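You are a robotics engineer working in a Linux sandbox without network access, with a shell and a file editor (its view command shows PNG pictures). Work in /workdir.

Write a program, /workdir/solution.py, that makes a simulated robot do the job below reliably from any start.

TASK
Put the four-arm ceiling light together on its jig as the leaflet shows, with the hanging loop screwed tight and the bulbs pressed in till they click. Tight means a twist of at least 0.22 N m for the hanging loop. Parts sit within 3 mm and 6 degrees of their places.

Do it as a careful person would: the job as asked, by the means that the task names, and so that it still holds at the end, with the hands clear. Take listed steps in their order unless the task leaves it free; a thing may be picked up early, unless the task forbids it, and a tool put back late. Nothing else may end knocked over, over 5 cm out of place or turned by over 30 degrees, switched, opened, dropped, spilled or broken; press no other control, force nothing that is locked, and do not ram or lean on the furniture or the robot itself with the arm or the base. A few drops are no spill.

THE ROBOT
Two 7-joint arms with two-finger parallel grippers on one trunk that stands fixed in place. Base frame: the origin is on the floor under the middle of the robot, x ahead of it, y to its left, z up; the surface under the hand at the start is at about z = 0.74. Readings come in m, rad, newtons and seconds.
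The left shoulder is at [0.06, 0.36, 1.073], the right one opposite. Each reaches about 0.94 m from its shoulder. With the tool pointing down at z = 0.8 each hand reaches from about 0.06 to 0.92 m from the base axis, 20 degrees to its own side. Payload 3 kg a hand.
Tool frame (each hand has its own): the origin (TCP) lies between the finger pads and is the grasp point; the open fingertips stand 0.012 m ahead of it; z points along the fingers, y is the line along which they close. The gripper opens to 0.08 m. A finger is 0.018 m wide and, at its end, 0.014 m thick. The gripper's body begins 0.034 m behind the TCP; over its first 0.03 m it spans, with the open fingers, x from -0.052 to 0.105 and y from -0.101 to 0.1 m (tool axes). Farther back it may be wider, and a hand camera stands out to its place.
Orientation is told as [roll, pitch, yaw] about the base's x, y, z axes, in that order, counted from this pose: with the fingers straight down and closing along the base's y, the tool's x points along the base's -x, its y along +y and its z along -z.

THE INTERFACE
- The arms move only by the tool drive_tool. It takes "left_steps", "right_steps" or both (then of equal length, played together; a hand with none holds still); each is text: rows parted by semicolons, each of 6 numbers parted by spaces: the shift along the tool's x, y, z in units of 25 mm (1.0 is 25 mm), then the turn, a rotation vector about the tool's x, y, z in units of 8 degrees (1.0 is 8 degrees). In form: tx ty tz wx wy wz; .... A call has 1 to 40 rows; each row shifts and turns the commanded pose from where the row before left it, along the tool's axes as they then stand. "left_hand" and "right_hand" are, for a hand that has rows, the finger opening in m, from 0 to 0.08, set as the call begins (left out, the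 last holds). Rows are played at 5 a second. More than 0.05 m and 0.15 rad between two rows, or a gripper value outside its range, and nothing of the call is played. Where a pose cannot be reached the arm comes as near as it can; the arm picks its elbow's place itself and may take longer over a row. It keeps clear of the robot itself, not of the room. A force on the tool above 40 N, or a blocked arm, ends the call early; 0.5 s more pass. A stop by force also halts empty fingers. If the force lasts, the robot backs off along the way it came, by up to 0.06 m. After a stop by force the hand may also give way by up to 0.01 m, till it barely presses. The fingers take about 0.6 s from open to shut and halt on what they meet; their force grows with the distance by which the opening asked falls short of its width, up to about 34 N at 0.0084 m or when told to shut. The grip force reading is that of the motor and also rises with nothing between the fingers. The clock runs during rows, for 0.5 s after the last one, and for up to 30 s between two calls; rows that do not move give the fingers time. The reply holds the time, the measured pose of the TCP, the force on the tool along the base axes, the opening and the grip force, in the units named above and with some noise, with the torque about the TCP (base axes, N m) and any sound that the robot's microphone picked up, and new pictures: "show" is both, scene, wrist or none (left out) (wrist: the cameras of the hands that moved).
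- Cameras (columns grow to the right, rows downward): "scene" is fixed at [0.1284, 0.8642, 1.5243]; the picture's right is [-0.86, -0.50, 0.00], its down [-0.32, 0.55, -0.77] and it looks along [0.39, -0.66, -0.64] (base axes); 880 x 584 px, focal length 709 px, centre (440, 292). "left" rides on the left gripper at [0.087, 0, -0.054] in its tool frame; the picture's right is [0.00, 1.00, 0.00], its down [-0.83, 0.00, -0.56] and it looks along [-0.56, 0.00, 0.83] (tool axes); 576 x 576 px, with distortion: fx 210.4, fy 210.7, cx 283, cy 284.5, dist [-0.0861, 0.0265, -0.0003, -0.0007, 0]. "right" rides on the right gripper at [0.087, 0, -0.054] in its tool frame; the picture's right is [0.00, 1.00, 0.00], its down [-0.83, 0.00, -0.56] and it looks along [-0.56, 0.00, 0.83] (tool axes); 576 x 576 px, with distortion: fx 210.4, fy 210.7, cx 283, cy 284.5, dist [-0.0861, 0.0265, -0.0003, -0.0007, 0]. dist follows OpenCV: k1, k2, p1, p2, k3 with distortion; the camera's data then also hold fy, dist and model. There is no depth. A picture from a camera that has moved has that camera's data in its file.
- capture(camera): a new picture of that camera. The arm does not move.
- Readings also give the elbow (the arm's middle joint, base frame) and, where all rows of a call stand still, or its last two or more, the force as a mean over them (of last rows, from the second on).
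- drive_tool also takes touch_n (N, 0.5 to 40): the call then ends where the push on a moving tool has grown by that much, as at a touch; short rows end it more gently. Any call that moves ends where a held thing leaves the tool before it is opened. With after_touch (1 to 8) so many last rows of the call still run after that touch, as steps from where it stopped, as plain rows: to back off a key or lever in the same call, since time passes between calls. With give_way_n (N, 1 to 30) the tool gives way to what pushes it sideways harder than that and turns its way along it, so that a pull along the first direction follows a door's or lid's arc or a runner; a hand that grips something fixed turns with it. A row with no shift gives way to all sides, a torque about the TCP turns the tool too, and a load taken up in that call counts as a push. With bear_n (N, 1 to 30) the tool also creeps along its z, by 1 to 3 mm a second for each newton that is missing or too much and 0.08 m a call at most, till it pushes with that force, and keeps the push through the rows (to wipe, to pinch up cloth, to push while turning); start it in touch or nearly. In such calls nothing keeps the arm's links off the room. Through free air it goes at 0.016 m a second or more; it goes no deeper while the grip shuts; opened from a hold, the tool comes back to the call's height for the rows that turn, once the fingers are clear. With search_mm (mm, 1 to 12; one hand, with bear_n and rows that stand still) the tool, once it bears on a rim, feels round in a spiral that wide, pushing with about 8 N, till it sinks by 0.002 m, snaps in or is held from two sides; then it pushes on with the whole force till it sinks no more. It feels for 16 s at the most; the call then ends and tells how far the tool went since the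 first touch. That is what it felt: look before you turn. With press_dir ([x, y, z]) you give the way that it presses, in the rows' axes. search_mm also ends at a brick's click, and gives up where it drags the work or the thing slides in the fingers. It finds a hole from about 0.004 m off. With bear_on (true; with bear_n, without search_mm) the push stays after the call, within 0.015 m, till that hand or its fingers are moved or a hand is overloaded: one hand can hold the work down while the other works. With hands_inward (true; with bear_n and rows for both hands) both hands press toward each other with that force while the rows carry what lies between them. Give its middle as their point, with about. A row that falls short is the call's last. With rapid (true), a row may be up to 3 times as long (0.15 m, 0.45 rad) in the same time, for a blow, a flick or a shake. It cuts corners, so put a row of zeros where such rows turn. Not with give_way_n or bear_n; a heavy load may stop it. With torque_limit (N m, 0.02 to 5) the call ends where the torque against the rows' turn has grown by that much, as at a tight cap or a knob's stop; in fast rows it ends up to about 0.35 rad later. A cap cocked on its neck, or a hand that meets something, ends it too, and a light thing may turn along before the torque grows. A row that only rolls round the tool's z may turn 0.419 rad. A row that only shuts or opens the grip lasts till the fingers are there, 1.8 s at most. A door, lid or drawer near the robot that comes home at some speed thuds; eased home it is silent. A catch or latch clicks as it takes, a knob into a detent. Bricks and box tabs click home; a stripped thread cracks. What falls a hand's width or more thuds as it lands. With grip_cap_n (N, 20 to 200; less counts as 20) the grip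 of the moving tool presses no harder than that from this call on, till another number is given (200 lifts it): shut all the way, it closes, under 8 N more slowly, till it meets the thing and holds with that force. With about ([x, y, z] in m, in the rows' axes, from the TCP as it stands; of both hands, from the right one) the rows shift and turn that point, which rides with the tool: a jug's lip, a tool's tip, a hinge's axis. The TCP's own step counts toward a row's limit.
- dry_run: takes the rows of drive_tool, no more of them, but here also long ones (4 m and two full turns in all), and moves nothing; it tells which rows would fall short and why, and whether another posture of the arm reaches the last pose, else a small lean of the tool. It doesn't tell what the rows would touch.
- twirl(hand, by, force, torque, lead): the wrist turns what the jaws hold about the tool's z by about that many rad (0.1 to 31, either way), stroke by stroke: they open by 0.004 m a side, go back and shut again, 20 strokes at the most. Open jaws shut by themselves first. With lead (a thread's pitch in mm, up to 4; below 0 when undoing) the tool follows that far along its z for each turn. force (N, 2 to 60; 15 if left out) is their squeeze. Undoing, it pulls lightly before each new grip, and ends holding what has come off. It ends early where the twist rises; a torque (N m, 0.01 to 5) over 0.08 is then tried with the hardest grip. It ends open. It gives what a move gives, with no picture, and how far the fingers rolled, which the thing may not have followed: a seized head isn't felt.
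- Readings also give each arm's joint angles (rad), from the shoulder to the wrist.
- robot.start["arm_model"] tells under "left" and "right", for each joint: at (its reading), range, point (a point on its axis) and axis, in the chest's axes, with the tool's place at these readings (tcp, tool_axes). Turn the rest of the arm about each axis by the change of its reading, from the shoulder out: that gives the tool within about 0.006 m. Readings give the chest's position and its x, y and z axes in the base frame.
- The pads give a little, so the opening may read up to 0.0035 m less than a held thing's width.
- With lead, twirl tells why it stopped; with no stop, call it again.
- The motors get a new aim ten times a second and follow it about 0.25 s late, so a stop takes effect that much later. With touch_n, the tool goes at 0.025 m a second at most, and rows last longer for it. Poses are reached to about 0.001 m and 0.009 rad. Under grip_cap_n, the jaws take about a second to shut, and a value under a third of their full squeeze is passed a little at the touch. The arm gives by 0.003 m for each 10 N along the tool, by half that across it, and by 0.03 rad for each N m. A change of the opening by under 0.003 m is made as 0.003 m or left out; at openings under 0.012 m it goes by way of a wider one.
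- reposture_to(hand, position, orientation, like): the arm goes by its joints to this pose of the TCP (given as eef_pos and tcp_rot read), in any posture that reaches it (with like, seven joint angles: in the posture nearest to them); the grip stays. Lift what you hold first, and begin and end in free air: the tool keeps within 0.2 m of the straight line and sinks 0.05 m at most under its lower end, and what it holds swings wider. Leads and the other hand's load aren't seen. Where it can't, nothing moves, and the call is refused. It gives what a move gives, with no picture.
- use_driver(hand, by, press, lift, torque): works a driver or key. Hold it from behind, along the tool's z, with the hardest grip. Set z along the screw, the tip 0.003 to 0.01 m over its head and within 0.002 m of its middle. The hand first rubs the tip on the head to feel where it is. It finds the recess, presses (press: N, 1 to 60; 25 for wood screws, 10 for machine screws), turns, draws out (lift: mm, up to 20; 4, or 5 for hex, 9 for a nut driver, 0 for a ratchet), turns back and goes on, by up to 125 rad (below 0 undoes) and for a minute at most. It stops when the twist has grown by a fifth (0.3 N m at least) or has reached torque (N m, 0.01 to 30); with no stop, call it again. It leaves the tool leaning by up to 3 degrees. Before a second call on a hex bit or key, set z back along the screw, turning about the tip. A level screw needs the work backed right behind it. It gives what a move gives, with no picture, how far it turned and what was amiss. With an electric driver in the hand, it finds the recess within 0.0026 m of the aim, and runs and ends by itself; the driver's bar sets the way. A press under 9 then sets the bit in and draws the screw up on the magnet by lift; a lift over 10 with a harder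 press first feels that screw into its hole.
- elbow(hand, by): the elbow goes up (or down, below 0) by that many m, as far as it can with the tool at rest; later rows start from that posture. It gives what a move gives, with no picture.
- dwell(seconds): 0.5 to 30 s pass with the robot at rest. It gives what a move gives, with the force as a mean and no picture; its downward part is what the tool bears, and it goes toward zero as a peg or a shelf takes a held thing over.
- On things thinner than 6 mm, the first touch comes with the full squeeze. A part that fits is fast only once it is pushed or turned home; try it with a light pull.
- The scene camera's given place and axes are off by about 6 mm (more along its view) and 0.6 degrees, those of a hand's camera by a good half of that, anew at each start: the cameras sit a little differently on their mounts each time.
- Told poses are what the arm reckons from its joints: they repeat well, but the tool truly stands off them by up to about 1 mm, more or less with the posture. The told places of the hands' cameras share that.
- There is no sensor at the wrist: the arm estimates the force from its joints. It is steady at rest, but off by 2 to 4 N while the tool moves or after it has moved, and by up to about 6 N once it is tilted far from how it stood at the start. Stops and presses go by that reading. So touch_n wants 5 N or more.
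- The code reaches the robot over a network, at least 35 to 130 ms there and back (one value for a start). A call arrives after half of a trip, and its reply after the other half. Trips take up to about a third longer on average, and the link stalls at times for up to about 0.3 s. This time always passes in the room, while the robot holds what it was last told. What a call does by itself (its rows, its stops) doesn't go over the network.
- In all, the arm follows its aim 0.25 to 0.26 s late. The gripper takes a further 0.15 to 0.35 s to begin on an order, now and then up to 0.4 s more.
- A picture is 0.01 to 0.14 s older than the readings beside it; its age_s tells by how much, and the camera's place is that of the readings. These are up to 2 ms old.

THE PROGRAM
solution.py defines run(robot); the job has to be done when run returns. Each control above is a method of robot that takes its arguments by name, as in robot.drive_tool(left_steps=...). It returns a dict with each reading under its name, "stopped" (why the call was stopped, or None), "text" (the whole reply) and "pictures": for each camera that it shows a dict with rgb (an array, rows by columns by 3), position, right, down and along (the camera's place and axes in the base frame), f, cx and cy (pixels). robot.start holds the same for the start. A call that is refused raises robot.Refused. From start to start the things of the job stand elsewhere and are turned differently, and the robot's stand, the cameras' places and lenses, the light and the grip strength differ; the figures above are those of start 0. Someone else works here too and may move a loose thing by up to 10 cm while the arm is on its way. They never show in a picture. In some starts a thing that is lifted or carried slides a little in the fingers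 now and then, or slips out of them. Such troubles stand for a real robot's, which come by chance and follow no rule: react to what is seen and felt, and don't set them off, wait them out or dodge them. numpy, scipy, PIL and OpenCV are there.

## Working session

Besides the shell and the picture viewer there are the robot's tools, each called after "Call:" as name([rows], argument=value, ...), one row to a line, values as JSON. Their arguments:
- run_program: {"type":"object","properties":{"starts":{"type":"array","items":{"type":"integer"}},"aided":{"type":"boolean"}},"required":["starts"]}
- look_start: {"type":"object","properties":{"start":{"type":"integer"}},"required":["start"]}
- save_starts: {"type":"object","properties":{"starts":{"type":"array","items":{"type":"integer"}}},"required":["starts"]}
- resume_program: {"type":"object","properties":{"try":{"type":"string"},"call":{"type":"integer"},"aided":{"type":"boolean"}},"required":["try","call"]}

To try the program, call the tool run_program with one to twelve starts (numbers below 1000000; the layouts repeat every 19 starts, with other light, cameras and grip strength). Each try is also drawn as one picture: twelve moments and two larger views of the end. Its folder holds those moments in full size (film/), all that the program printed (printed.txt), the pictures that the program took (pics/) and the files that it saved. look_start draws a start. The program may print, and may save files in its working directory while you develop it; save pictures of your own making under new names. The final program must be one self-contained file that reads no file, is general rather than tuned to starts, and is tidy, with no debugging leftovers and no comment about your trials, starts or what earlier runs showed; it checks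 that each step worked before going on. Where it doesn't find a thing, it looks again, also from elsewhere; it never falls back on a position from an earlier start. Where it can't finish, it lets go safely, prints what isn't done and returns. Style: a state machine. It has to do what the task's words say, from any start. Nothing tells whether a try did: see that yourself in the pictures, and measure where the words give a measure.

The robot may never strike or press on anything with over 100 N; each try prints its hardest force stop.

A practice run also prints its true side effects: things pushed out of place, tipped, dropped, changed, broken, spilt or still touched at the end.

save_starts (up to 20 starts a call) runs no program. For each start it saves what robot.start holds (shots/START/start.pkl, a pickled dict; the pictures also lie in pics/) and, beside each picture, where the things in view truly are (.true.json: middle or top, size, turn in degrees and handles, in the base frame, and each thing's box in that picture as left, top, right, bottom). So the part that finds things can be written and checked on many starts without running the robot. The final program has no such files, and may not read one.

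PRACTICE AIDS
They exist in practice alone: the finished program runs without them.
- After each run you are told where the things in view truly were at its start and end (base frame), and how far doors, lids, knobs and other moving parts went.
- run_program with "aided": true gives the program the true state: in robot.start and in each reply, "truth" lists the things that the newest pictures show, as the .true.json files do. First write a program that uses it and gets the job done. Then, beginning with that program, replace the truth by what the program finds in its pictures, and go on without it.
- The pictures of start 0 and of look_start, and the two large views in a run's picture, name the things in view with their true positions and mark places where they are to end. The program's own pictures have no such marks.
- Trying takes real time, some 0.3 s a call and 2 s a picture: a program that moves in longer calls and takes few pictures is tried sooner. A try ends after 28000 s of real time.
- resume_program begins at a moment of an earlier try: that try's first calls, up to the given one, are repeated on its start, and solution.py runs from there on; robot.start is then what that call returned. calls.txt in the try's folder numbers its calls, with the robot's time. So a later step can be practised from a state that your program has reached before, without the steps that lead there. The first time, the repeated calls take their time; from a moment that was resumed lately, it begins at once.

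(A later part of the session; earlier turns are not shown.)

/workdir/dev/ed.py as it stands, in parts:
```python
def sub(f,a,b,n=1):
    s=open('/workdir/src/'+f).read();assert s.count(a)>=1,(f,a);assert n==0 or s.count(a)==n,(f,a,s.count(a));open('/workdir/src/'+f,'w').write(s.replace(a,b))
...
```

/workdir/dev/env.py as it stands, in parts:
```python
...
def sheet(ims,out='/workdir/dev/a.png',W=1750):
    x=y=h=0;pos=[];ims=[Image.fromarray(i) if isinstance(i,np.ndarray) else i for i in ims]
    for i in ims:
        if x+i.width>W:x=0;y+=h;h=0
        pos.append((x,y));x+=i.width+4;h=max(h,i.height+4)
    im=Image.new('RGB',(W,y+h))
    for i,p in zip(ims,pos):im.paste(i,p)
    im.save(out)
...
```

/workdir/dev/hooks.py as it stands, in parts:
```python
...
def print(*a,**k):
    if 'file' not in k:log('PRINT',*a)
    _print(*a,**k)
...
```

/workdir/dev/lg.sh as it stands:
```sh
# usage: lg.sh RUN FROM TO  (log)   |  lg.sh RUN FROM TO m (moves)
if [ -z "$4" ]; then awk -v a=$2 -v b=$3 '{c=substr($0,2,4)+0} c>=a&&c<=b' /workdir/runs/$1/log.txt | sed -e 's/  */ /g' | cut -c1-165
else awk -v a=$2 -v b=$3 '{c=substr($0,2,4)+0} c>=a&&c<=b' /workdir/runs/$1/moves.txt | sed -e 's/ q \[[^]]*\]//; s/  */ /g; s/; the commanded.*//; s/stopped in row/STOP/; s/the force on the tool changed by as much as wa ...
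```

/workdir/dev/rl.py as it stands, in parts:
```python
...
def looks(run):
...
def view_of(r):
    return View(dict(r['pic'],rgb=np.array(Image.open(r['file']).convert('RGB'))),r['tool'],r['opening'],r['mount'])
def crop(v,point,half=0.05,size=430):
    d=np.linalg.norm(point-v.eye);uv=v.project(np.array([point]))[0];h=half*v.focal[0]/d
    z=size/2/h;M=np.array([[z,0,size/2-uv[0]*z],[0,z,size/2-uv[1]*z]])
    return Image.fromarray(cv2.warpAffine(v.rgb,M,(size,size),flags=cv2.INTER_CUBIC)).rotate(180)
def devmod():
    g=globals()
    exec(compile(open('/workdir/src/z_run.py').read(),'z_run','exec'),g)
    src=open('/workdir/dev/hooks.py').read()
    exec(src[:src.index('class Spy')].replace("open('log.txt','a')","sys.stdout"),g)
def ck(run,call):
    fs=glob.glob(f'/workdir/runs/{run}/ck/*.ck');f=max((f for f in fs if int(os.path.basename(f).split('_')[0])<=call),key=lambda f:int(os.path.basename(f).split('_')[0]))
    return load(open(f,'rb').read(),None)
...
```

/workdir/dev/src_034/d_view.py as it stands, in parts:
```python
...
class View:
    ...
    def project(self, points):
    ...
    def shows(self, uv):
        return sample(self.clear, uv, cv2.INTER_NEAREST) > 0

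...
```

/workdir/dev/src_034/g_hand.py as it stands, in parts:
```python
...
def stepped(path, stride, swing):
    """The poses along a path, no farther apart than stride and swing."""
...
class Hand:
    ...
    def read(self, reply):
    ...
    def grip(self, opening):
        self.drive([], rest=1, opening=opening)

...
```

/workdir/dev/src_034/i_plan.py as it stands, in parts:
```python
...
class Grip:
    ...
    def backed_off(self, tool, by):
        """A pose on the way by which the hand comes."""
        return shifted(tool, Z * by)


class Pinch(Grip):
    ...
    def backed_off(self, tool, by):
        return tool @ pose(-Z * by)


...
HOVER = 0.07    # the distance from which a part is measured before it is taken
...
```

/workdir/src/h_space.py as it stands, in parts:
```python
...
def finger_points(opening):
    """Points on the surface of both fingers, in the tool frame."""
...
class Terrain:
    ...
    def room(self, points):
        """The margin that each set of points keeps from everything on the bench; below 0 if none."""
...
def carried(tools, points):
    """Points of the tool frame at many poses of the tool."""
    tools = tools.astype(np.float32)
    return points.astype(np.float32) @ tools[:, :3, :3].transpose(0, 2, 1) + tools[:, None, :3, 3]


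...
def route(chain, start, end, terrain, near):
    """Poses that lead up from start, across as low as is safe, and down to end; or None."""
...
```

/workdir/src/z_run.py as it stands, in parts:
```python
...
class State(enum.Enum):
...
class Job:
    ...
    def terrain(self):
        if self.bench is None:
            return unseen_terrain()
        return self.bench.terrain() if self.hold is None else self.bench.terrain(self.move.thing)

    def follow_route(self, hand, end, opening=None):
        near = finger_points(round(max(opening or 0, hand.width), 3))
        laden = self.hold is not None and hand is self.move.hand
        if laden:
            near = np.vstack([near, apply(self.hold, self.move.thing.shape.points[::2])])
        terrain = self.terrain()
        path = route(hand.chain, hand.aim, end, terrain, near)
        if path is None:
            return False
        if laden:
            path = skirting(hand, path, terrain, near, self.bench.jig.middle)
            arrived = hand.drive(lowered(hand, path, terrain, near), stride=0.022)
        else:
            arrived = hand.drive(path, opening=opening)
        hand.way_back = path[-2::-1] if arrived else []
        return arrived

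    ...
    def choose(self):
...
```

```bash
cd /workdir; awk '{c=substr($0,2,4)+0} c>=54&&c<=61' runs/036_start87/moves.txt | cut -c1-700; cat dev/hooks.py | head -120
```

```text
[  54  231.7] drive r 13 {'touch_n': 5} -> [380.7 300.1 760.8] [  -0.1    0.2 -179.7] F [ 0.6 -1.5 -0.6] T [0.25, -0.15, -0.02] w 55.0 q [0.92, 1.026, 0.267, 1.325, -0.314, 0.829, -1.871] ["stopped in row 11 (right hand): the force on the tool changed by as much as was asked; the commanded pose now lies on the row's line, as far along as the tool got"]
[  55  232.7] drive r 1 {'right_hand': 0.071} -> [380.8 300.  760.8] [  -0.1    0.2 -179.7] F [ 0.5 -1.6 -0.2] T [0.24, -0.17, -0.05] w 71.2 q [0.92, 1.028, 0.267, 1.325, -0.314, 0.827, -1.871] 
[  56  234.4] drive r 6 {} -> [379.9 299.6 830.4] [  -0.1    0.2 -179.7] F [ 2.7 -2.   1.4] T [0.18, 0.16, 0.0] w 71.2 q [0.895, 0.894, 0.3, 1.381, -0.298, 0.909, -1.874] 
[  57  235.4] drive r 2 {'show': 'wrist'} -> [379.9 299.7 830.7] [  -0.1    0.2 -179.7] F [ 1.4 -2.   1.6] T [0.18, 0.0, -0.01] w 71.2 q [0.895, 0.894, 0.3, 1.379, -0.298, 0.911, -1.874] 
[  58  246.4] drive r 40 {'right_hand': 0.0185} -> [638.2  -9.3 902.1] [ -1.6 -11.5  94.5] F [0.4 2.5 0.1] T [0.0, -0.17, 0.08] w 18.7 q [0.412, 0.538, 0.117, 1.799, 0.171, 0.705, -1.264] ['stopped in row 40 (right hand): the force on the tool passed its limit at 59 N (the readings are from after the stop); the commanded pose is now the measured one']
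[  59  255.2] drive r 40 {} -> [ 567.7 -431.8 1103.4] [ 0.6 -6.4 45.6] F [ 1.6 -1.2  0.7] T [0.04, 0.02, -0.04] w 18.5 q [0.03, -0.161, -0.192, 2.18, 0.077, 1.065, -0.991] 
[  60  262.8] drive r 35 {} -> [ 296.7 -598.  1153.5] [-0.5  0.  -0.3] F [ 1.  -0.2  1.2] T [0.0, 0.04, -0.02] w 18.5 q [-0.375, -0.763, -0.314, 2.508, -0.227, 1.37, -0.557] 
[  61  274.7] drive l 40 {'left_hand': 0.0185} -> [ 605.3  456.7 1136.7] [  2.2   4.4 -56.6] F [-1.3  1.  -1.1] T [-0.09, 0.08, 0.03] w 18.7 q [-0.37, -0.023, 0.22, 1.927, -0.086, 1.237, -1.11] 
# ---- dev hooks: logging and checkpoints (not part of the final program)
import pickle,os,time,io,traceback,resource
np.set_printoptions(precision=1,suppress=True,linewidth=220)
DEV=dict(call=0,t=0.0,truth=[],job=None,f=None,t0=time.time(),looks={})
SHAPES=dict(JIG=JIG,RACK=RACK,SLEEVE=SLEEVE,ARM=ARM,COLUMN=COLUMN,LOOP=LOOP,DISH=DISH,TUBE=TUBE,BULB=BULB)
SN={v:k for k,v in SHAPES.items()}
def log(*a):
    if DEV['f'] is None:DEV['f']=open('log.txt','a')
    print(f"[{DEV['call']:4d} {DEV['t']:6.0f}]",*a,file=DEV['f'],flush=True)
def statics():
    S={('shape',k):v for k,v in SHAPES.items()}
    S.update({('rest',i):r for i,r in enumerate(RESTS)});S.update({('up',SN[k]):r for k,r in UPRIGHT.items()})
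    S.update({('tum',SN[k]):r for k,r in TUMBLED.items()})
    S.update({('state',s.name):s for s in State})
    return S
def dump(obj,robot):
    ids={id(v):k for k,v in statics().items()};ids[id(robot)]=('robot',0)
    class P(pickle.Pickler):
        def persistent_id(s,o):
            if isinstance(o,type) and globals().get(o.__name__) is o:return ('class',o.__name__)
            if isinstance(o,dict) and 'pictures' in o:return ('reply',0)
            return ids.get(id(o))
    b=io.BytesIO();P(b,2).dump(obj);return __import__('zlib').compress(b.getvalue(),1)
def load(data,robot):
    S=statics();S['robot',0]=robot;S['reply',0]=robot.start if robot else {}
    class U(pickle.Unpickler):
        def persistent_load(s,k):return globals()[k[1]] if k[0]=='class' else S[tuple(k)]
    return U(io.BytesIO(__import__('zlib').decompress(data))).load()
class Spy:
    def __init__(s,robot):s._r=robot;s.start=robot.start;s.Refused=robot.Refused
    def __getattr__(s,name):
        def call(**k):
            try:r=getattr(s._r,name)(**k)
            except s.Refused as e:
                log('REFUSED',name,e);raise
            DEV['call']+=1;DEV['t']=r['time']
            if r.get('pictures'):DEV['truth']=r.get('truth',[])
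            extra=[l for l in r['text'].split('\n') if l and not l.startswith(('stops so','left_','right_','time','chest','left joints','right joints','picture'))]
            side=k.get('hand') or ('left' if 'left_steps' in k else 'right')
            opts={a:(np.round(b,4).tolist() if not isinstance(b,str) else b) for a,b in k.items() if not a.endswith('_steps')}
            n=len(k.get(side+'_steps','').split(';'))
            with open('moves.txt','a') as f:
                print(f"[{DEV['call']:4d} {DEV['t']:6.1f}]",name[:5],side[0],n,opts,'->',np.array(r[side+'_eef_pos'])*1e3,np.degrees(r[side+'_tcp_rot']),'F',np.array(r.get(side+'_mean force',r[side+'_wrist_force'])),'T',r[side+'_torque'],'w',round(r[side+'_width']*1e3,1),'q',r[side+'_joint angles'],extra or '',file=f)
            if extra and not any('as much as was asked' in e for e in extra):log('   !',[e[:150] for e in extra])
            return r
        return call
def true_centre(shape,place):
    return apply(place,{ARM:np.array([-.04375,0,.0375]),BULB:Z*.028,COLUMN:Z*.0425,DISH:Z*.007,TUBE:Z*.0205}.get(shape,shape.middle))
def vs_truth(shape,place):
    key={ARM:'arm',BULB:'bulb',COLUMN:'column',DISH:'dish',TUBE:'tube',LOOP:'loop'}.get(shape)
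    c=true_centre(shape,place);T=[t for t in DEV['truth'] if key and key in t['name']]
    if not T:return ''
    t=min(T,key=lambda t:np.linalg.norm(t['centre']-c))
    s=f"ERR {(c-t['centre'])*1e3} tilt {math.degrees(angle_between(place[:3,2],Z)):.1f}/{t['tilt']}"
    if shape is ARM:s+=f" dyaw {math.degrees(wrap(heading(place[:3,0])-t['yaw']*DEG)):.1f}"
    return s
def wrapm(cls,name,after):
    f=getattr(cls,name)
    def g(s,*a,**k):
        r=f(s,*a,**k);after(s,r,*a,**k);return r
    setattr(cls,name,g)
def _look(h,v):
    R=v.told[:3,:3]
    with open('looks.pkl','ab') as f:
        pickle.dump(dict(call=DEV['call'],side=h.side,pic=dict(position=v.told[:3,3],right=R[:,0],down=R[:,1],along=R[:,2],f=v.focal[0],fy=v.focal[1],cx=v.centre[0],cy=v.centre[1],dist=v.lens),tool=v.tool,opening=v.opening,mount=h.mount,truth=DEV['truth']),f)
wrapm(Hand,'look',_look)
_settle=Hand.settle
def settle(h):
    e=(h.tool-h.aim)[:3,3]*1e3;r=np.degrees(turn_vector(h.tool[:3,:3]@h.aim[:3,:3].T))
    log('    settle',e,r)
    _settle(h)
Hand.settle=settle
wrapm(Job,'tighten',lambda j,r:log('  NOTE tight',j.bench.loop_seat.fast,'idle',j.idle_twist))
wrapm(Bench,'support',lambda b,r,t,*a,**k:log('    support',SN[t.shape],t.middle*1e3,None if r is None else round(r,2),vs_truth(t.shape,t.place)))
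_measure=measure
def measure(shape,place,views,ways,*a,**k):
    r=_measure(shape,place,views,ways,*a,**k);DEV['last']=(r[1],(r[0]-place)[:3,3]*1e3,np.degrees(turn_vector(r[0][:3,:3]@place[:3,:3].T)))
    return r
def last():return 'sup %.2f moved %s %s'%DEV['last']
wrapm(Job,'measure_hold',lambda j,r,v,*a:log('    hold',r,last(),vs_truth(j.move.thing.shape,v.tool@j.hold)))
wrapm(Job,'measure_seat',lambda j,r,seat,*a:log('    seat',last(),None if r is None else r[:3,3]*1e3))
wrapm(Hand,'lower',lambda h,r,tool,*a,**k:log('    lower gap %.1f'%(r*1e3),'xy',(h.tool-tool)[:2,3]*1e3,'F',h.force,'stop' if h.stopped else ''))
wrapm(Hand,'grip',lambda h,r,o:o==0 and log('    grip w %.1f'%(h.width*1e3)))
wrapm(Job,'follow_route',lambda j,r,h,end,*a,**k:r or log('    ROUTE FAILED',h.side,end[:3,3]*1e3,h.stopped))
def describe(m):
    if m.thing is None:return 'no move'
    g=m.grip
    if isinstance(g,Drag):return f'{m.hand.side} {SN[m.thing.shape]} {m.thing.middle*1e3} cost {m.cost:.1f} DRAG z {m.tool[2,:3].round(2).tolist()} by {(m.goal-m.thing.place)[:2,3]*1e3}'
    if isinstance(g,Pinch):return f'{m.hand.side} {SN[m.thing.shape]} {m.thing.middle*1e3} cost {m.cost:.1f} PINCH {g.point*1e3} z {m.tool[2,:3].round(2).tolist()} -> ASIDE {m.goal[:3,3]*1e3} {m.goal[2,2]:.2f} {m.taker and m.taker.side}'
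    return f"{m.hand.side} {SN[m.thing.shape]} {m.thing.middle*1e3} cost {m.cost:.1f} along {g.point[2]*1e3:.0f} aside {g.aside*1e3:.0f} skew {g.skew/DEG:.0f} pitch {g.pitch/DEG:.0f} open {g.opening*1e3:.0f} yaw {yaw_of(m.tool)/DEG:.0f} -> {'SEAT' if m.seat else 'ASIDE'} {m.goal[:3,3]*1e3}"
def dev_step(job,state,robot):
    DEV['job']=job
    os.makedirs('ck',exist_ok=True)
    if DEV['call']!=DEV.get('ckcall'):
        DEV['ckcall']=DEV['call'];open(f"ck/{DEV['call']}_{DEV['t']:.1f}.ck",'wb').write(dump((job,state,DEV['call']),robot))
    c=time.process_time();log(state.name)
    return c
def _wrap_state(name):
    f=getattr(Job,name)
    def g(job):
        c=dev_step(job,State[name.upper()],DEV['robot']);DEV['state']=name
        if name=='choose' and (DEV['t']>FAULT.get('until',1e9) or FAULT.get('arms') and job.bench.seats[0].part or FAULT.get('arms') and len(job.bench.open_seats(ARM))<4):return State.DONE
        try:r=f(job)
        except Exception:
            log(traceback.format_exc());raise
        if name=='inspect':log('  INSPECTED')
        if name=='choose' and r is State.APPROACH:log('  MOVE',describe(job.move),'cpu %.1f'%(time.process_time()-c))
        if name in('survey','search') and job.bench:log('  missing',{SN[k]:v for k,v in job.bench.missing().items()},'cal',len(job.calibrated),'cpu %.1f'%(time.process_time()-c))
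        if name in('survey',) and job.bench:
            for t in job.bench.things:log('     ',SN[t.shape],t.middle*1e3,'%.2f'%t.score,'tilt %.0f'%math.degrees(angle_between(t.place[:3,2],Z)))
        return r
    setattr(Job,name,g)
for _s in State:
    if _s is not State.DONE:_wrap_state(_s.name.lower())
FAULT=eval(open('/workdir/dev/faults.txt').read())
_drive=Hand.drive
def drive(h,path,stride=0.04,swing=0.13,**k):
    job=DEV['job']
    if job.hold is not None and h is job.move.hand and stride==0.022 and DEV.get('state')=='carry' and DEV.get('rolled') is not job.move:
        DEV['rolled']=job.move;rng=DEV.setdefault('rng',np.random.default_rng(int(abs(job.bench.jig.place[:2,3].sum())*1e6)+FAULT.get('seed',0)))
```

```bash
cd /workdir; cat > dev/t42.py <<'E'
exec(open('/workdir/dev/rl.py').read())
job,state,call=ck('036_start87',57)
print(state,call)
job.choose() if state is State.CHOOSE else None
m=job.move;h=m.hand
end=m.grip.backed_off(m.tool,HOVER)
T=job.terrain()
path=route(h.chain,h.aim,end,T,finger_points(round(h.width,3)))
fine=np.array(stepped([h.aim,*path],0.004,0.02))
print(len(path),h.width,m.grip.opening)
for o in (round(h.width,3),m.grip.opening):
    r=T.room(carried(fine,finger_points(o)));k=r.argmin();print(o,r.min(),fine[k,:3,3])
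E
python dev/t42.py; for s in 84 86 94 95; do python dev/sum.py 036_start$s -v | tail -14; cat runs/036_start$s/printed.txt | tail -3; done
```

```text
State.CHOOSE 57
45 0.0712 0.018500000000000003
0.071 0.016 [0.6 0.  0.9]
0.018500000000000003 -1.0 [ 0.6 -0.   0.9]
     347 relea The hanging loop is not seen on its seat.
     347 searc SEARCH
     353 searc tumbled LOOP 3 (array([925, 133, 789]), np.float64(0.44), '') cpu 6
     359 searc tumbled LOOP 6 (array([922, 134, 789]), np.float64(0.39), 'ERR [ 170 115 -124] tilt 16/29') cpu 5
     359 searc missing {'LOOP': 1} cal 2 cpu 27
     359 searc SEARCH
     365 searc tumbled LOOP 3 (array([929, 124, 762]), np.float64(0.37), 'ERR [ 177 105 -151] tilt 142/29') cpu 6
     372 searc tumbled LOOP 6 (array([927, 122, 764 ]), np.float64(0.37), '') cpu 9
     372 searc missing {'LOOP': 1} cal 2 cpu 50
     372 surve SURVEY
     412 surve tumbled LOOP 16 (array([925, 120, 765 ]), np.float64(0.38), '') cpu 11
     452 surve tumbled LOOP 32 (array([928, 118, 764]), np.float64(0.48), '') cpu 12
     452 surve SURVEY
     497 finis Not done: 1 x hanging loop not fitted; 4 x dish not fitted; 4 x candle tube not fitted; 4 x bulb not fitted; the hanging loop is n
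The hanging loop slipped out of the fingers.
The hanging loop is not seen on its seat.
Not done: 1 x hanging loop not fitted; 4 x dish not fitted; 4 x candle tube not fitted; 4 x bulb not fitted; the hanging loop is not tight.
     455 choos MOVE right BULB [ 493 -266 751] cost 0.6 along 29 aside 0 skew 0 pitch 35 open 39 yaw -128 -> SEAT [ 618 -151 839] cpu 0.3
     478 choos MOVE right BULB [ 534 -394 752] cost 0.4 along 29 aside 0 skew 0 pitch 45 open 39 yaw 87 -> SEAT [ 781 -152 839] cpu 0.3
     489 carry injected drop BULB [ 700 -233 843]
     497 searc found BULB [ 719 -186 752 ] 0.63 ERR [-0.2 -1.8 0. ] tilt 93/94
     497 choos MOVE right BULB [ 619 -460 752] cost 0.4 along 29 aside 0 skew 0 pitch 35 open 39 yaw -118 -> SEAT [ 781 -152 839] cpu 0.8
     506 inser hold True sup 0.41 moved [-0.9 -0.1 -0.1] [-0. 0.2 -0. ] ERR [ 63 34 144] tilt 0.4/94
     509 inser hold True sup 0.41 moved [-0.2 -0.1 0.5] [ 0.1 -0. 0. ] ERR [ 61 34 133] tilt 0.4/94
     519 choos MOVE right BULB [ 584 -267 752] cost 1.5 along 29 aside 0 skew 0 pitch 45 open 39 yaw -30 -> ASIDE [ 445 -345 753] cpu 1.4
     530 carry injected drop BULB [ 563 -242 789]
     539 searc found BULB [ 600 -179 752] 0.59 ERR [ 1.4 -1.1 0.3] tilt 100/102
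     539 choos MOVE right BULB [ 719 -187 752] cost 5.0 along 28 aside 0 skew 25 pitch 45 open 38 yaw -91 -> ASIDE [414 -34 753] cpu 1.8
     554 choos MOVE left BULB [398 -65 752] cost 0.6 along 29 aside 0 skew 0 pitch 45 open 39 yaw -98 -> SEAT [618 10 839] cpu 0.2
     578 surve SURVEY
     625 finis Not done: 1 x bulb not fitted.
The bulb slipped out of the fingers.
The bulb slipped out of the fingers.
Not done: 1 x bulb not fitted.
     462 choos MOVE right BULB [ 754 -280 751] cost 2.1 along 29 aside 0 skew 0 pitch 35 open 39 yaw -73 -> SEAT [619 -52 839] cpu 0.3
     487 choos MOVE right BULB [ 803 -182 751] cost 3.0 along 28 aside 0 skew -25 pitch 20 open 45 yaw -64 -> ASIDE [ 685 -154 753] cpu 1.6
     501 choos MOVE right BULB [ 699 -180 752] cost 0.4 along 29 aside 0 skew 0 pitch 35 open 39 yaw -64 -> SEAT [782 -52 839] cpu 0.2
     510 inser hold True sup 0.40 moved [ 0.6 -0.9 -0.5] [0.1 3.5 0. ] ERR [ 1. -0.9 -1. ] tilt 3.7/3
     522 choos MOVE right BULB [ 726 -415 752] cost 3.5 along 28 aside 0 skew 25 pitch 20 open 45 yaw 49 -> ASIDE [ 485 -265 753] cpu 0.7
     537 choos MOVE left BULB [ 502 -239 752] cost 0.8 along 29 aside 0 skew 0 pitch 35 open 39 yaw 62 -> SEAT [781 110 839] cpu 0.1
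     551 carry injected drop BULB [519 -66 845]
     560 searc found BULB [520 -96 751] 0.7 ERR [-0.4 -0.6 0. ] tilt 103/104
     560 choos MOVE left BULB [520 -96 751] cost 1.1 along 29 aside 0 skew 0 pitch 35 open 39 yaw -137 -> ASIDE [460 -69 753] cpu 0.5
     573 choos MOVE left BULB [460 -37 752] cost 0.6 along 29 aside 0 skew 0 pitch 45 open 39 yaw -269 -> SEAT [781 110 839] cpu 0.2
     584 carry injected drop BULB [496 20 832]
     593 searc found BULB [610 -3.8 752] 0.77 ERR [-0.4 -0.9 0.4] tilt 94/94
     593 surve SURVEY
     639 finis Not done: 1 x bulb not fitted.
The bulb slipped out of the fingers.
The bulb slipped out of the fingers.
Not done: 1 x bulb not fitted.
     273 choos MOVE left DISH [615 -40 747] cost 0.6 along 17 aside 0 skew 0 pitch 20 open 71 yaw -135 -> SEAT [618 211 804 ] cpu 0.6
     289 choos MOVE left DISH [ 559 -206 747] cost 0.5 along 17 aside 0 skew 0 pitch 0 open 71 yaw -105 -> SEAT [781 211 804 ] cpu 0.5
     306 choos MOVE left DISH [773 -93 747] cost 1.0 along 17 aside 0 skew 0 pitch 20 open 71 yaw -210 -> SEAT [781 49 804 ] cpu 0.3
     323 choos MOVE right TUBE [ 552 -374 760] cost 0.9 along 34 aside 0 skew 0 pitch 20 open 38 yaw 0 -> SEAT [618 211 808 ] cpu 0.5
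     338 carry injected drop TUBE [549 192 842]
     346 searc found TUBE [528 204 760] 0.64 ERR [ 0.4 -0.6 0.5] tilt 0.0/0
     346 choos MOVE right TUBE [ 575 -274 760] cost 0.5 along 34 aside 0 skew 0 pitch 20 open 38 yaw 15 -> SEAT [618 211 808 ] cpu 0.9
     364 choos MOVE right TUBE [565 111 760] cost 1.2 along 34 aside 0 skew 0 pitch -20 open 38 yaw 0 -> SEAT [618 49 808 ] cpu 0.4
     375 carry injected drop TUBE [613 52 913 ]
     383 searc found TUBE [607 80 751] 0.63 ERR [ 0.1 -0.4 -0.6] tilt 88/90
     383 choos MOVE right TUBE [472 180 760] cost 0.4 along 34 aside 0 skew 0 pitch 0 open 38 yaw 45 -> SEAT [618 49 808 ] cpu 1.1
     401 choos MOVE right TUBE [529 205 760] cost 0.7 along 34 aside 0 skew 0 pitch -20 open 38 yaw 0 -> SEAT [781 49 808 ] cpu 0.5
     417 surve SURVEY
     464 finis Not done: 1 x candle tube not fitted; 4 x bulb not fitted.
The candle tube slipped out of the fingers.
The candle tube slipped out of the fingers.
Not done: 1 x candle tube not fitted; 4 x bulb not fitted.
```

```bash
cd /workdir; cat > /tmp/e.py <<'E'
exec(open('/workdir/dev/ed.py').read())
sub('z_run.py','''        near = finger_points(round(max(opening or 0, hand.width), 3))
''','''        ends = round(hand.width, 3), round(hand.width if opening is None else opening, 3)
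        near = np.vstack([finger_points(width) for width in np.linspace(*ends, math.ceil(np.ptp(ends) / 0.025) + 1)])
''')
E
python /tmp/e.py; cat > dev/v6.py <<'E'
exec(open('/workdir/dev/rl.py').read())
ims=[]
for run,last,p in (('036_start86',578,(.600,-.179,.76)),('036_start94',593,(.61,-.004,.76)),('036_start95',417,(.607,.08,.76))):
  L=looks(run);p=np.array(p)
  cs=[c for c in L if c<=last+40][-48:]
  vs=sorted(((np.linalg.norm(L[c]['pic']['position']-p),c) for c in cs))
  used=[]
  for d,c in vs:
    v=view_of(L[c])
    if v.shows(v.project(p[None]))[0] and all(np.linalg.norm(v.eye-u)>.05 for u in used) and len(used)<3:
        used.append(v.eye);ims.append(crop(v,p,0.12,400))
sheet(ims,W=1220)
E
python dev/v6.py; sh dev/lg.sh 036_start84 300 350
```

```text
[ 301 1024] settle [-0. 0. -0.5] [-0. 0.1 -0.1]
[ 303 1031] settle [ 0.4 0. -0.2] [-0.1 0.1 -0.2]
[ 305 1036] settle [ 0.2 0.3 -0.5] [ 0.1 -0.1 0.1]
[ 305 1036] support ARM [699.6 -18.8 812.2] 0.8 ERR [-0.4 1.2 0.2] tilt 0.2/0 dyaw 0.7
[ 305 1036] support ARM [700.1 80.7 811.7] 0.61 ERR [ 0. 0.7 -0.3] tilt 0.4/0 dyaw 0.3
[ 305 1036] support ARM [800.4 80.7 812.4] 0.61 ERR [0.4 0.8 0.4] tilt 0.5/0 dyaw 0.0
[ 305 1036] support TUBE [796.1 245.3 752.2] 0.65 ERR [-0. 0.3 0.2] tilt 90.6/90
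[ 305 1036] support ARM [800.3 -19. 813. ] 0.67 ERR [0.4 1. 1. ] tilt 0.7/0 dyaw -0.1
[ 305 1036] support COLUMN [750.5 30.2 841.1] 0.69 ERR [0.5 0.2 0.1] tilt 0.4/0
[ 305 1036] support LOOP [701.9 125.9 746.8] 0.55 ERR [-0.1 -0.1 -1.2] tilt 104.3/103
[ 305 1036] missing {} cal 2 cpu 2.5
[ 305 1036] CHOOSE
[ 305 1036] MOVE left LOOP [701.9 125.9 746.8] cost 22.1 DRAG z [0.71, 0.0, -0.71] by [-15.5 58. ] cpu 3.9
[ 305 1036] APPROACH
[ 307 1050] settle [-0.1 -0.2 0.7] [-0. 0. -0.1]
[ 307 1050] support LOOP [700.6 126.2 746.9] 0.54 
[ 307 1050] DRAG
[ 309 1053] lower gap 12.5 xy [ 0.5 -1.3] F [ 0.1 -2.5 1.2] stop
[ 311 1060] SEARCH
[ 314 1072] settle [-0.1 1.2 0.2] [0.1 0. 0.2]
[ 316 1079] settle [-0.6 -0.2 -0.1] [-0. 0.1 0.1]
[ 318 1085] settle [ 0. -0.5 -0.3] [ 0.1 0. -0.1]
[ 318 1085] support ARM [699.5 -18.7 812.2] 0.79 ERR [-0.6 1.3 0.2] tilt 0.2/0 dyaw 0.8
[ 318 1085] support ARM [699.6 81.1 811.7] 0.6 ERR [-0.4 1.1 -0.3] tilt 0.4/0 dyaw -0.3
[ 318 1085] support ARM [800.2 80.4 812.4] 0.6 ERR [0.3 0.5 0.4] tilt 0.5/0 dyaw 0.4
[ 318 1085] support TUBE [795.8 245.1 752.4] 0.65 ERR [-0.3 0.1 0.4] tilt 90.1/90
[ 318 1085] support ARM [800. -19.1 813. ] 0.69 ERR [0.1 0.9 1. ] tilt 0.7/0 dyaw 0.0
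[ 318 1085] support COLUMN [750.1 30.1 841.1] 0.66 ERR [0.1 0.1 0.1] tilt 0.4/0
[ 318 1085] NOTE found LOOP [701.1 127. 747.4] 0.6 ERR [ 0.1 0. -0.6] tilt 105.4/103
[ 318 1085] missing {} cal 2 cpu 4.5
[ 318 1085] CHOOSE
[ 318 1085] MOVE left LOOP [701.1 127. 747.4] cost 25.1 DRAG z [0.71, 0.0, -0.71] by [-15.5 58. ] cpu 4.4
[ 318 1085] APPROACH
[ 320 1100] settle [0.8 0.3 0.1] [-0. 0.1 0.1]
[ 320 1100] support LOOP [700.5 127.4 747.4] 0.58 
[ 320 1100] DRAG
[ 322 1104] lower gap 9.9 xy [-0.4 -0.8] F [-2.6 -2.2 2.2] stop
[ 324 1112] SEARCH
[ 327 1123] settle [-0.7 0.3 -0.5] [ 0. -0.2 0.1]
[ 329 1130] settle [-0.1 -0.1 0.4] [ 0. -0.1 0.1]
[ 331 1136] settle [ 0.5 -0.6 0.5] [0.1 0. 0.1]
[ 331 1136] support ARM [699.3 -18.8 812.2] 0.76 ERR [-0.7 1.2 0.2] tilt 0.2/0 dyaw 1.1
[ 331 1136] support ARM [700.1 80.3 811.7] 0.6 ERR [ 0.1 0.4 -0.3] tilt 0.4/0 dyaw 0.2
[ 331 1136] support ARM [800.2 80.8 812.4] 0.63 ERR [0.3 0.8 0.4] tilt 0.5/0 dyaw -0.0
[ 331 1136] support TUBE [796.1 244.9 752.3] 0.63 ERR [ 0. -0. 0.3] tilt 89.5/90
[ 331 1136] support ARM [800.2 -19.1 813. ] 0.66 ERR [0.2 0.8 1. ] tilt 0.7/0 dyaw -0.1
[ 331 1136] support COLUMN [750.3 30.1 841.1] 0.68 ERR [0.3 0.1 0.1] tilt 0.4/0
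[ 331 1136] NOTE found LOOP [694.9 166.3 747.4] 0.57 ERR [-0.1 0.3 -0.6] tilt 103.1/103
[ 331 1136] missing {} cal 2 cpu 3.4
[ 331 1136] CHOOSE
[ 331 1136] MOVE left LOOP [694.9 166.3 747.4] cost 2.1 along 8 aside 0 skew 0 pitch 45 open 28 yaw -242 -> SEAT [750. 31.2 890.5] cpu 0.2
[ 331 1136] APPROACH
[ 333 1146] settle [-0.3 -0.4 0.5] [-0.2 -0.2 0.2]
[ 333 1146] support LOOP [693.9 166.1 747.3] 0.68 
[ 333 1146] GRASP
[ 335 1152] lower gap 0.5 xy [0.8 0.8] F [-1.8 -2.3 -0.5] 
[ 336 1153] grip w 20.1
[ 337 1154] CARRY
[ 339 1166] INSERT
[ 340 1167] settle [ 0.4 0.6 -0.3] [-0.1 0.3 0.1]
[ 340 1167] hold True sup 0.65 moved [-0.2 0.7 -0.2] [-0.5 -0.6 -0.3] 
[ 340 1167] seat sup 0.67 moved [ 0.7 -1.1 0.1] [0. 0. 0.] [750.7 30.1 890.6]
[ 341 1169] lower gap -0.1 xy [0.1 0.2] F [-1.9 -2.5 -0.1] 
[ 342 1170] settle [ 0.1 0.2 -0.1] [0. 0.1 0.1]
[ 342 1170] hold True sup 0.64 moved [ 0. -0. -0.2] [-0.4 -0.4 -0.2] 
[ 342 1170] seat sup 0.66 moved [ 0.6 -0.9 0.1] [0. 0. 0.] [750.6 30.3 890.6]
[ 343 1172] lower gap 0.1 xy [-0.4 -0.1] F [-1.8 -2.1 -0.4] 
[ 344 1174] lower gap 4.7 xy [-0.4 0.7] F [-2.2 -3. 1.6] stop
[ 344 1174] RELEASE
[ 347 1178] settle [-0.1 -0.5 0.1] [-0.2 -0.2 0.1]
[ 347 1178] seat sup 0.69 moved [ 0.4 -0.6 -0. ] [0. 0. 0.] [750.4 30.6 890.5]
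[ 347 1178] support LOOP [750.4 30.6 914.4] 0.16 
[ 347 1178] PRINT The hanging loop is not seen on its seat.
[ 347 1178] SEARCH
[ 349 1187] settle [-0.2 0.4 0. ] [-0.2 0.1 -0.2]
```

View /workdir/dev/a.png

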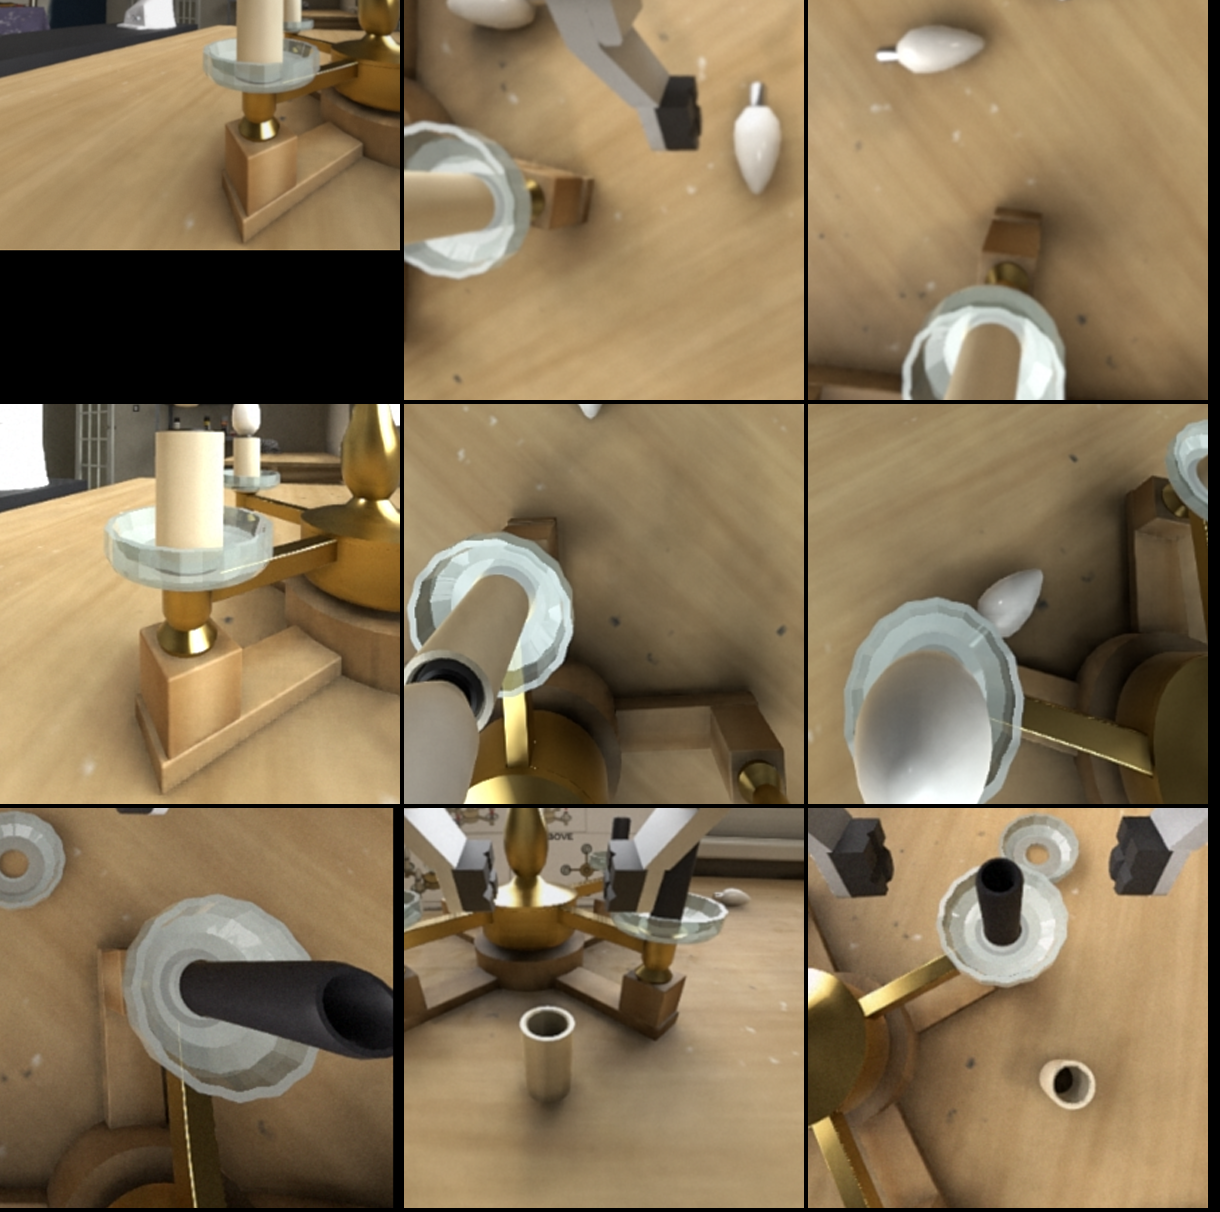

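```bash
cd /workdir; cat > dev/v6.py <<'E'
exec(open('/workdir/dev/rl.py').read())
ims=[]
L=looks('036_start84');p=np.array([.7504,.0306,.905])
for c in (340,342,347,349,351,353):
    if c in L: ims.append(crop(view_of(L[c]),p,0.06,400))
sheet(ims,W=1220)
E
python dev/v6.py; sh dev/lg.sh 036_start84 340 349 m; ls runs/036_start84
```

```text
[ 340 1167.3] l 2 {'show': 'wrist'} -> [750.4 38.2 919.2] [ -0.9 -59.4 -89.2] F [-0.9 -3.2 0.2] T [0.47, -0.51, 0.12] w 20.1 
[ 341 1169.4] l 7 {'touch_n': 7} -> [750.1 36.6 908.3] [ -0.5 -58.7 -89.5] F [-1.9 -2.5 -0.1] T [0.22, -0.57, 0.19] w 19.8 
[ 342 1170.4] l 2 {'show': 'wrist'} -> [750.1 36.6 908.3] [ -0.5 -58.7 -89.5] F [-1.9 -2.6 -0.1] T [0.23, -0.58, 0.18] w 19.8 
[ 343 1171.9] l 4 {'touch_n': 7} -> [749.5 36.2 905.5] [ 0.4 -58.4 -90.2] F [-1.8 -2.1 -0.4] T [0.21, -0.51, 0.14] w 19.8 
[ 344 1174.0] l 8 {'touch_n': 7} -> [749.5 37. 897.6] [ 0.3 -58.4 -90.2] F [-2.2 -3. 1.6] T [0.47, -0.5, 0.32] w 19.8 ["STOP 7 (left hand): touch
[ 345 1175.5] l 1 {'left_hand': 0.0279} -> [749.4 36.9 897.6] [ 0.3 -58.4 -90.2] F [-2. -3. 1.1] T [0.47, -0.57, 0.27] w 27.7 
[ 346 1177.3] l 4 {} -> [749.8 35.9 942.9] [ 0.1 -58.5 -89.9] F [-0.4 -3.2 1.2] T [0.59, -0.32, 0.16] w 26.4 
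[ 347 1178.3] l 2 {'show': 'wrist'} -> [749.8 35.8 942.8] [ 0.1 -58.5 -89.9] F [-0.4 -3.2 1.3] T [0.6, -0.33, 0.16] w 26.4 
[ 348 1185.8] l 29 {'left_hand': 0.08} -> [778.4 59.2 899.9] [ 0.1 -0.1 -135.2] F [ 0. -0.2 -0.4] T [0.1, 0.04, -0.15] w 79.9 
[ 349 1186.7] l 2 {'show': 'wrist'} -> [778.5 59.3 900. ] [ 0.1 -0.2 -135.2] F [-0.2 -0.1 -0.4] T [0.09, 0.02, -0.14] w 79.9 
calls.txt
ck
film
film.png
log.txt
looks.pkl
moves.txt
pics
printed.txt
solution.py
```

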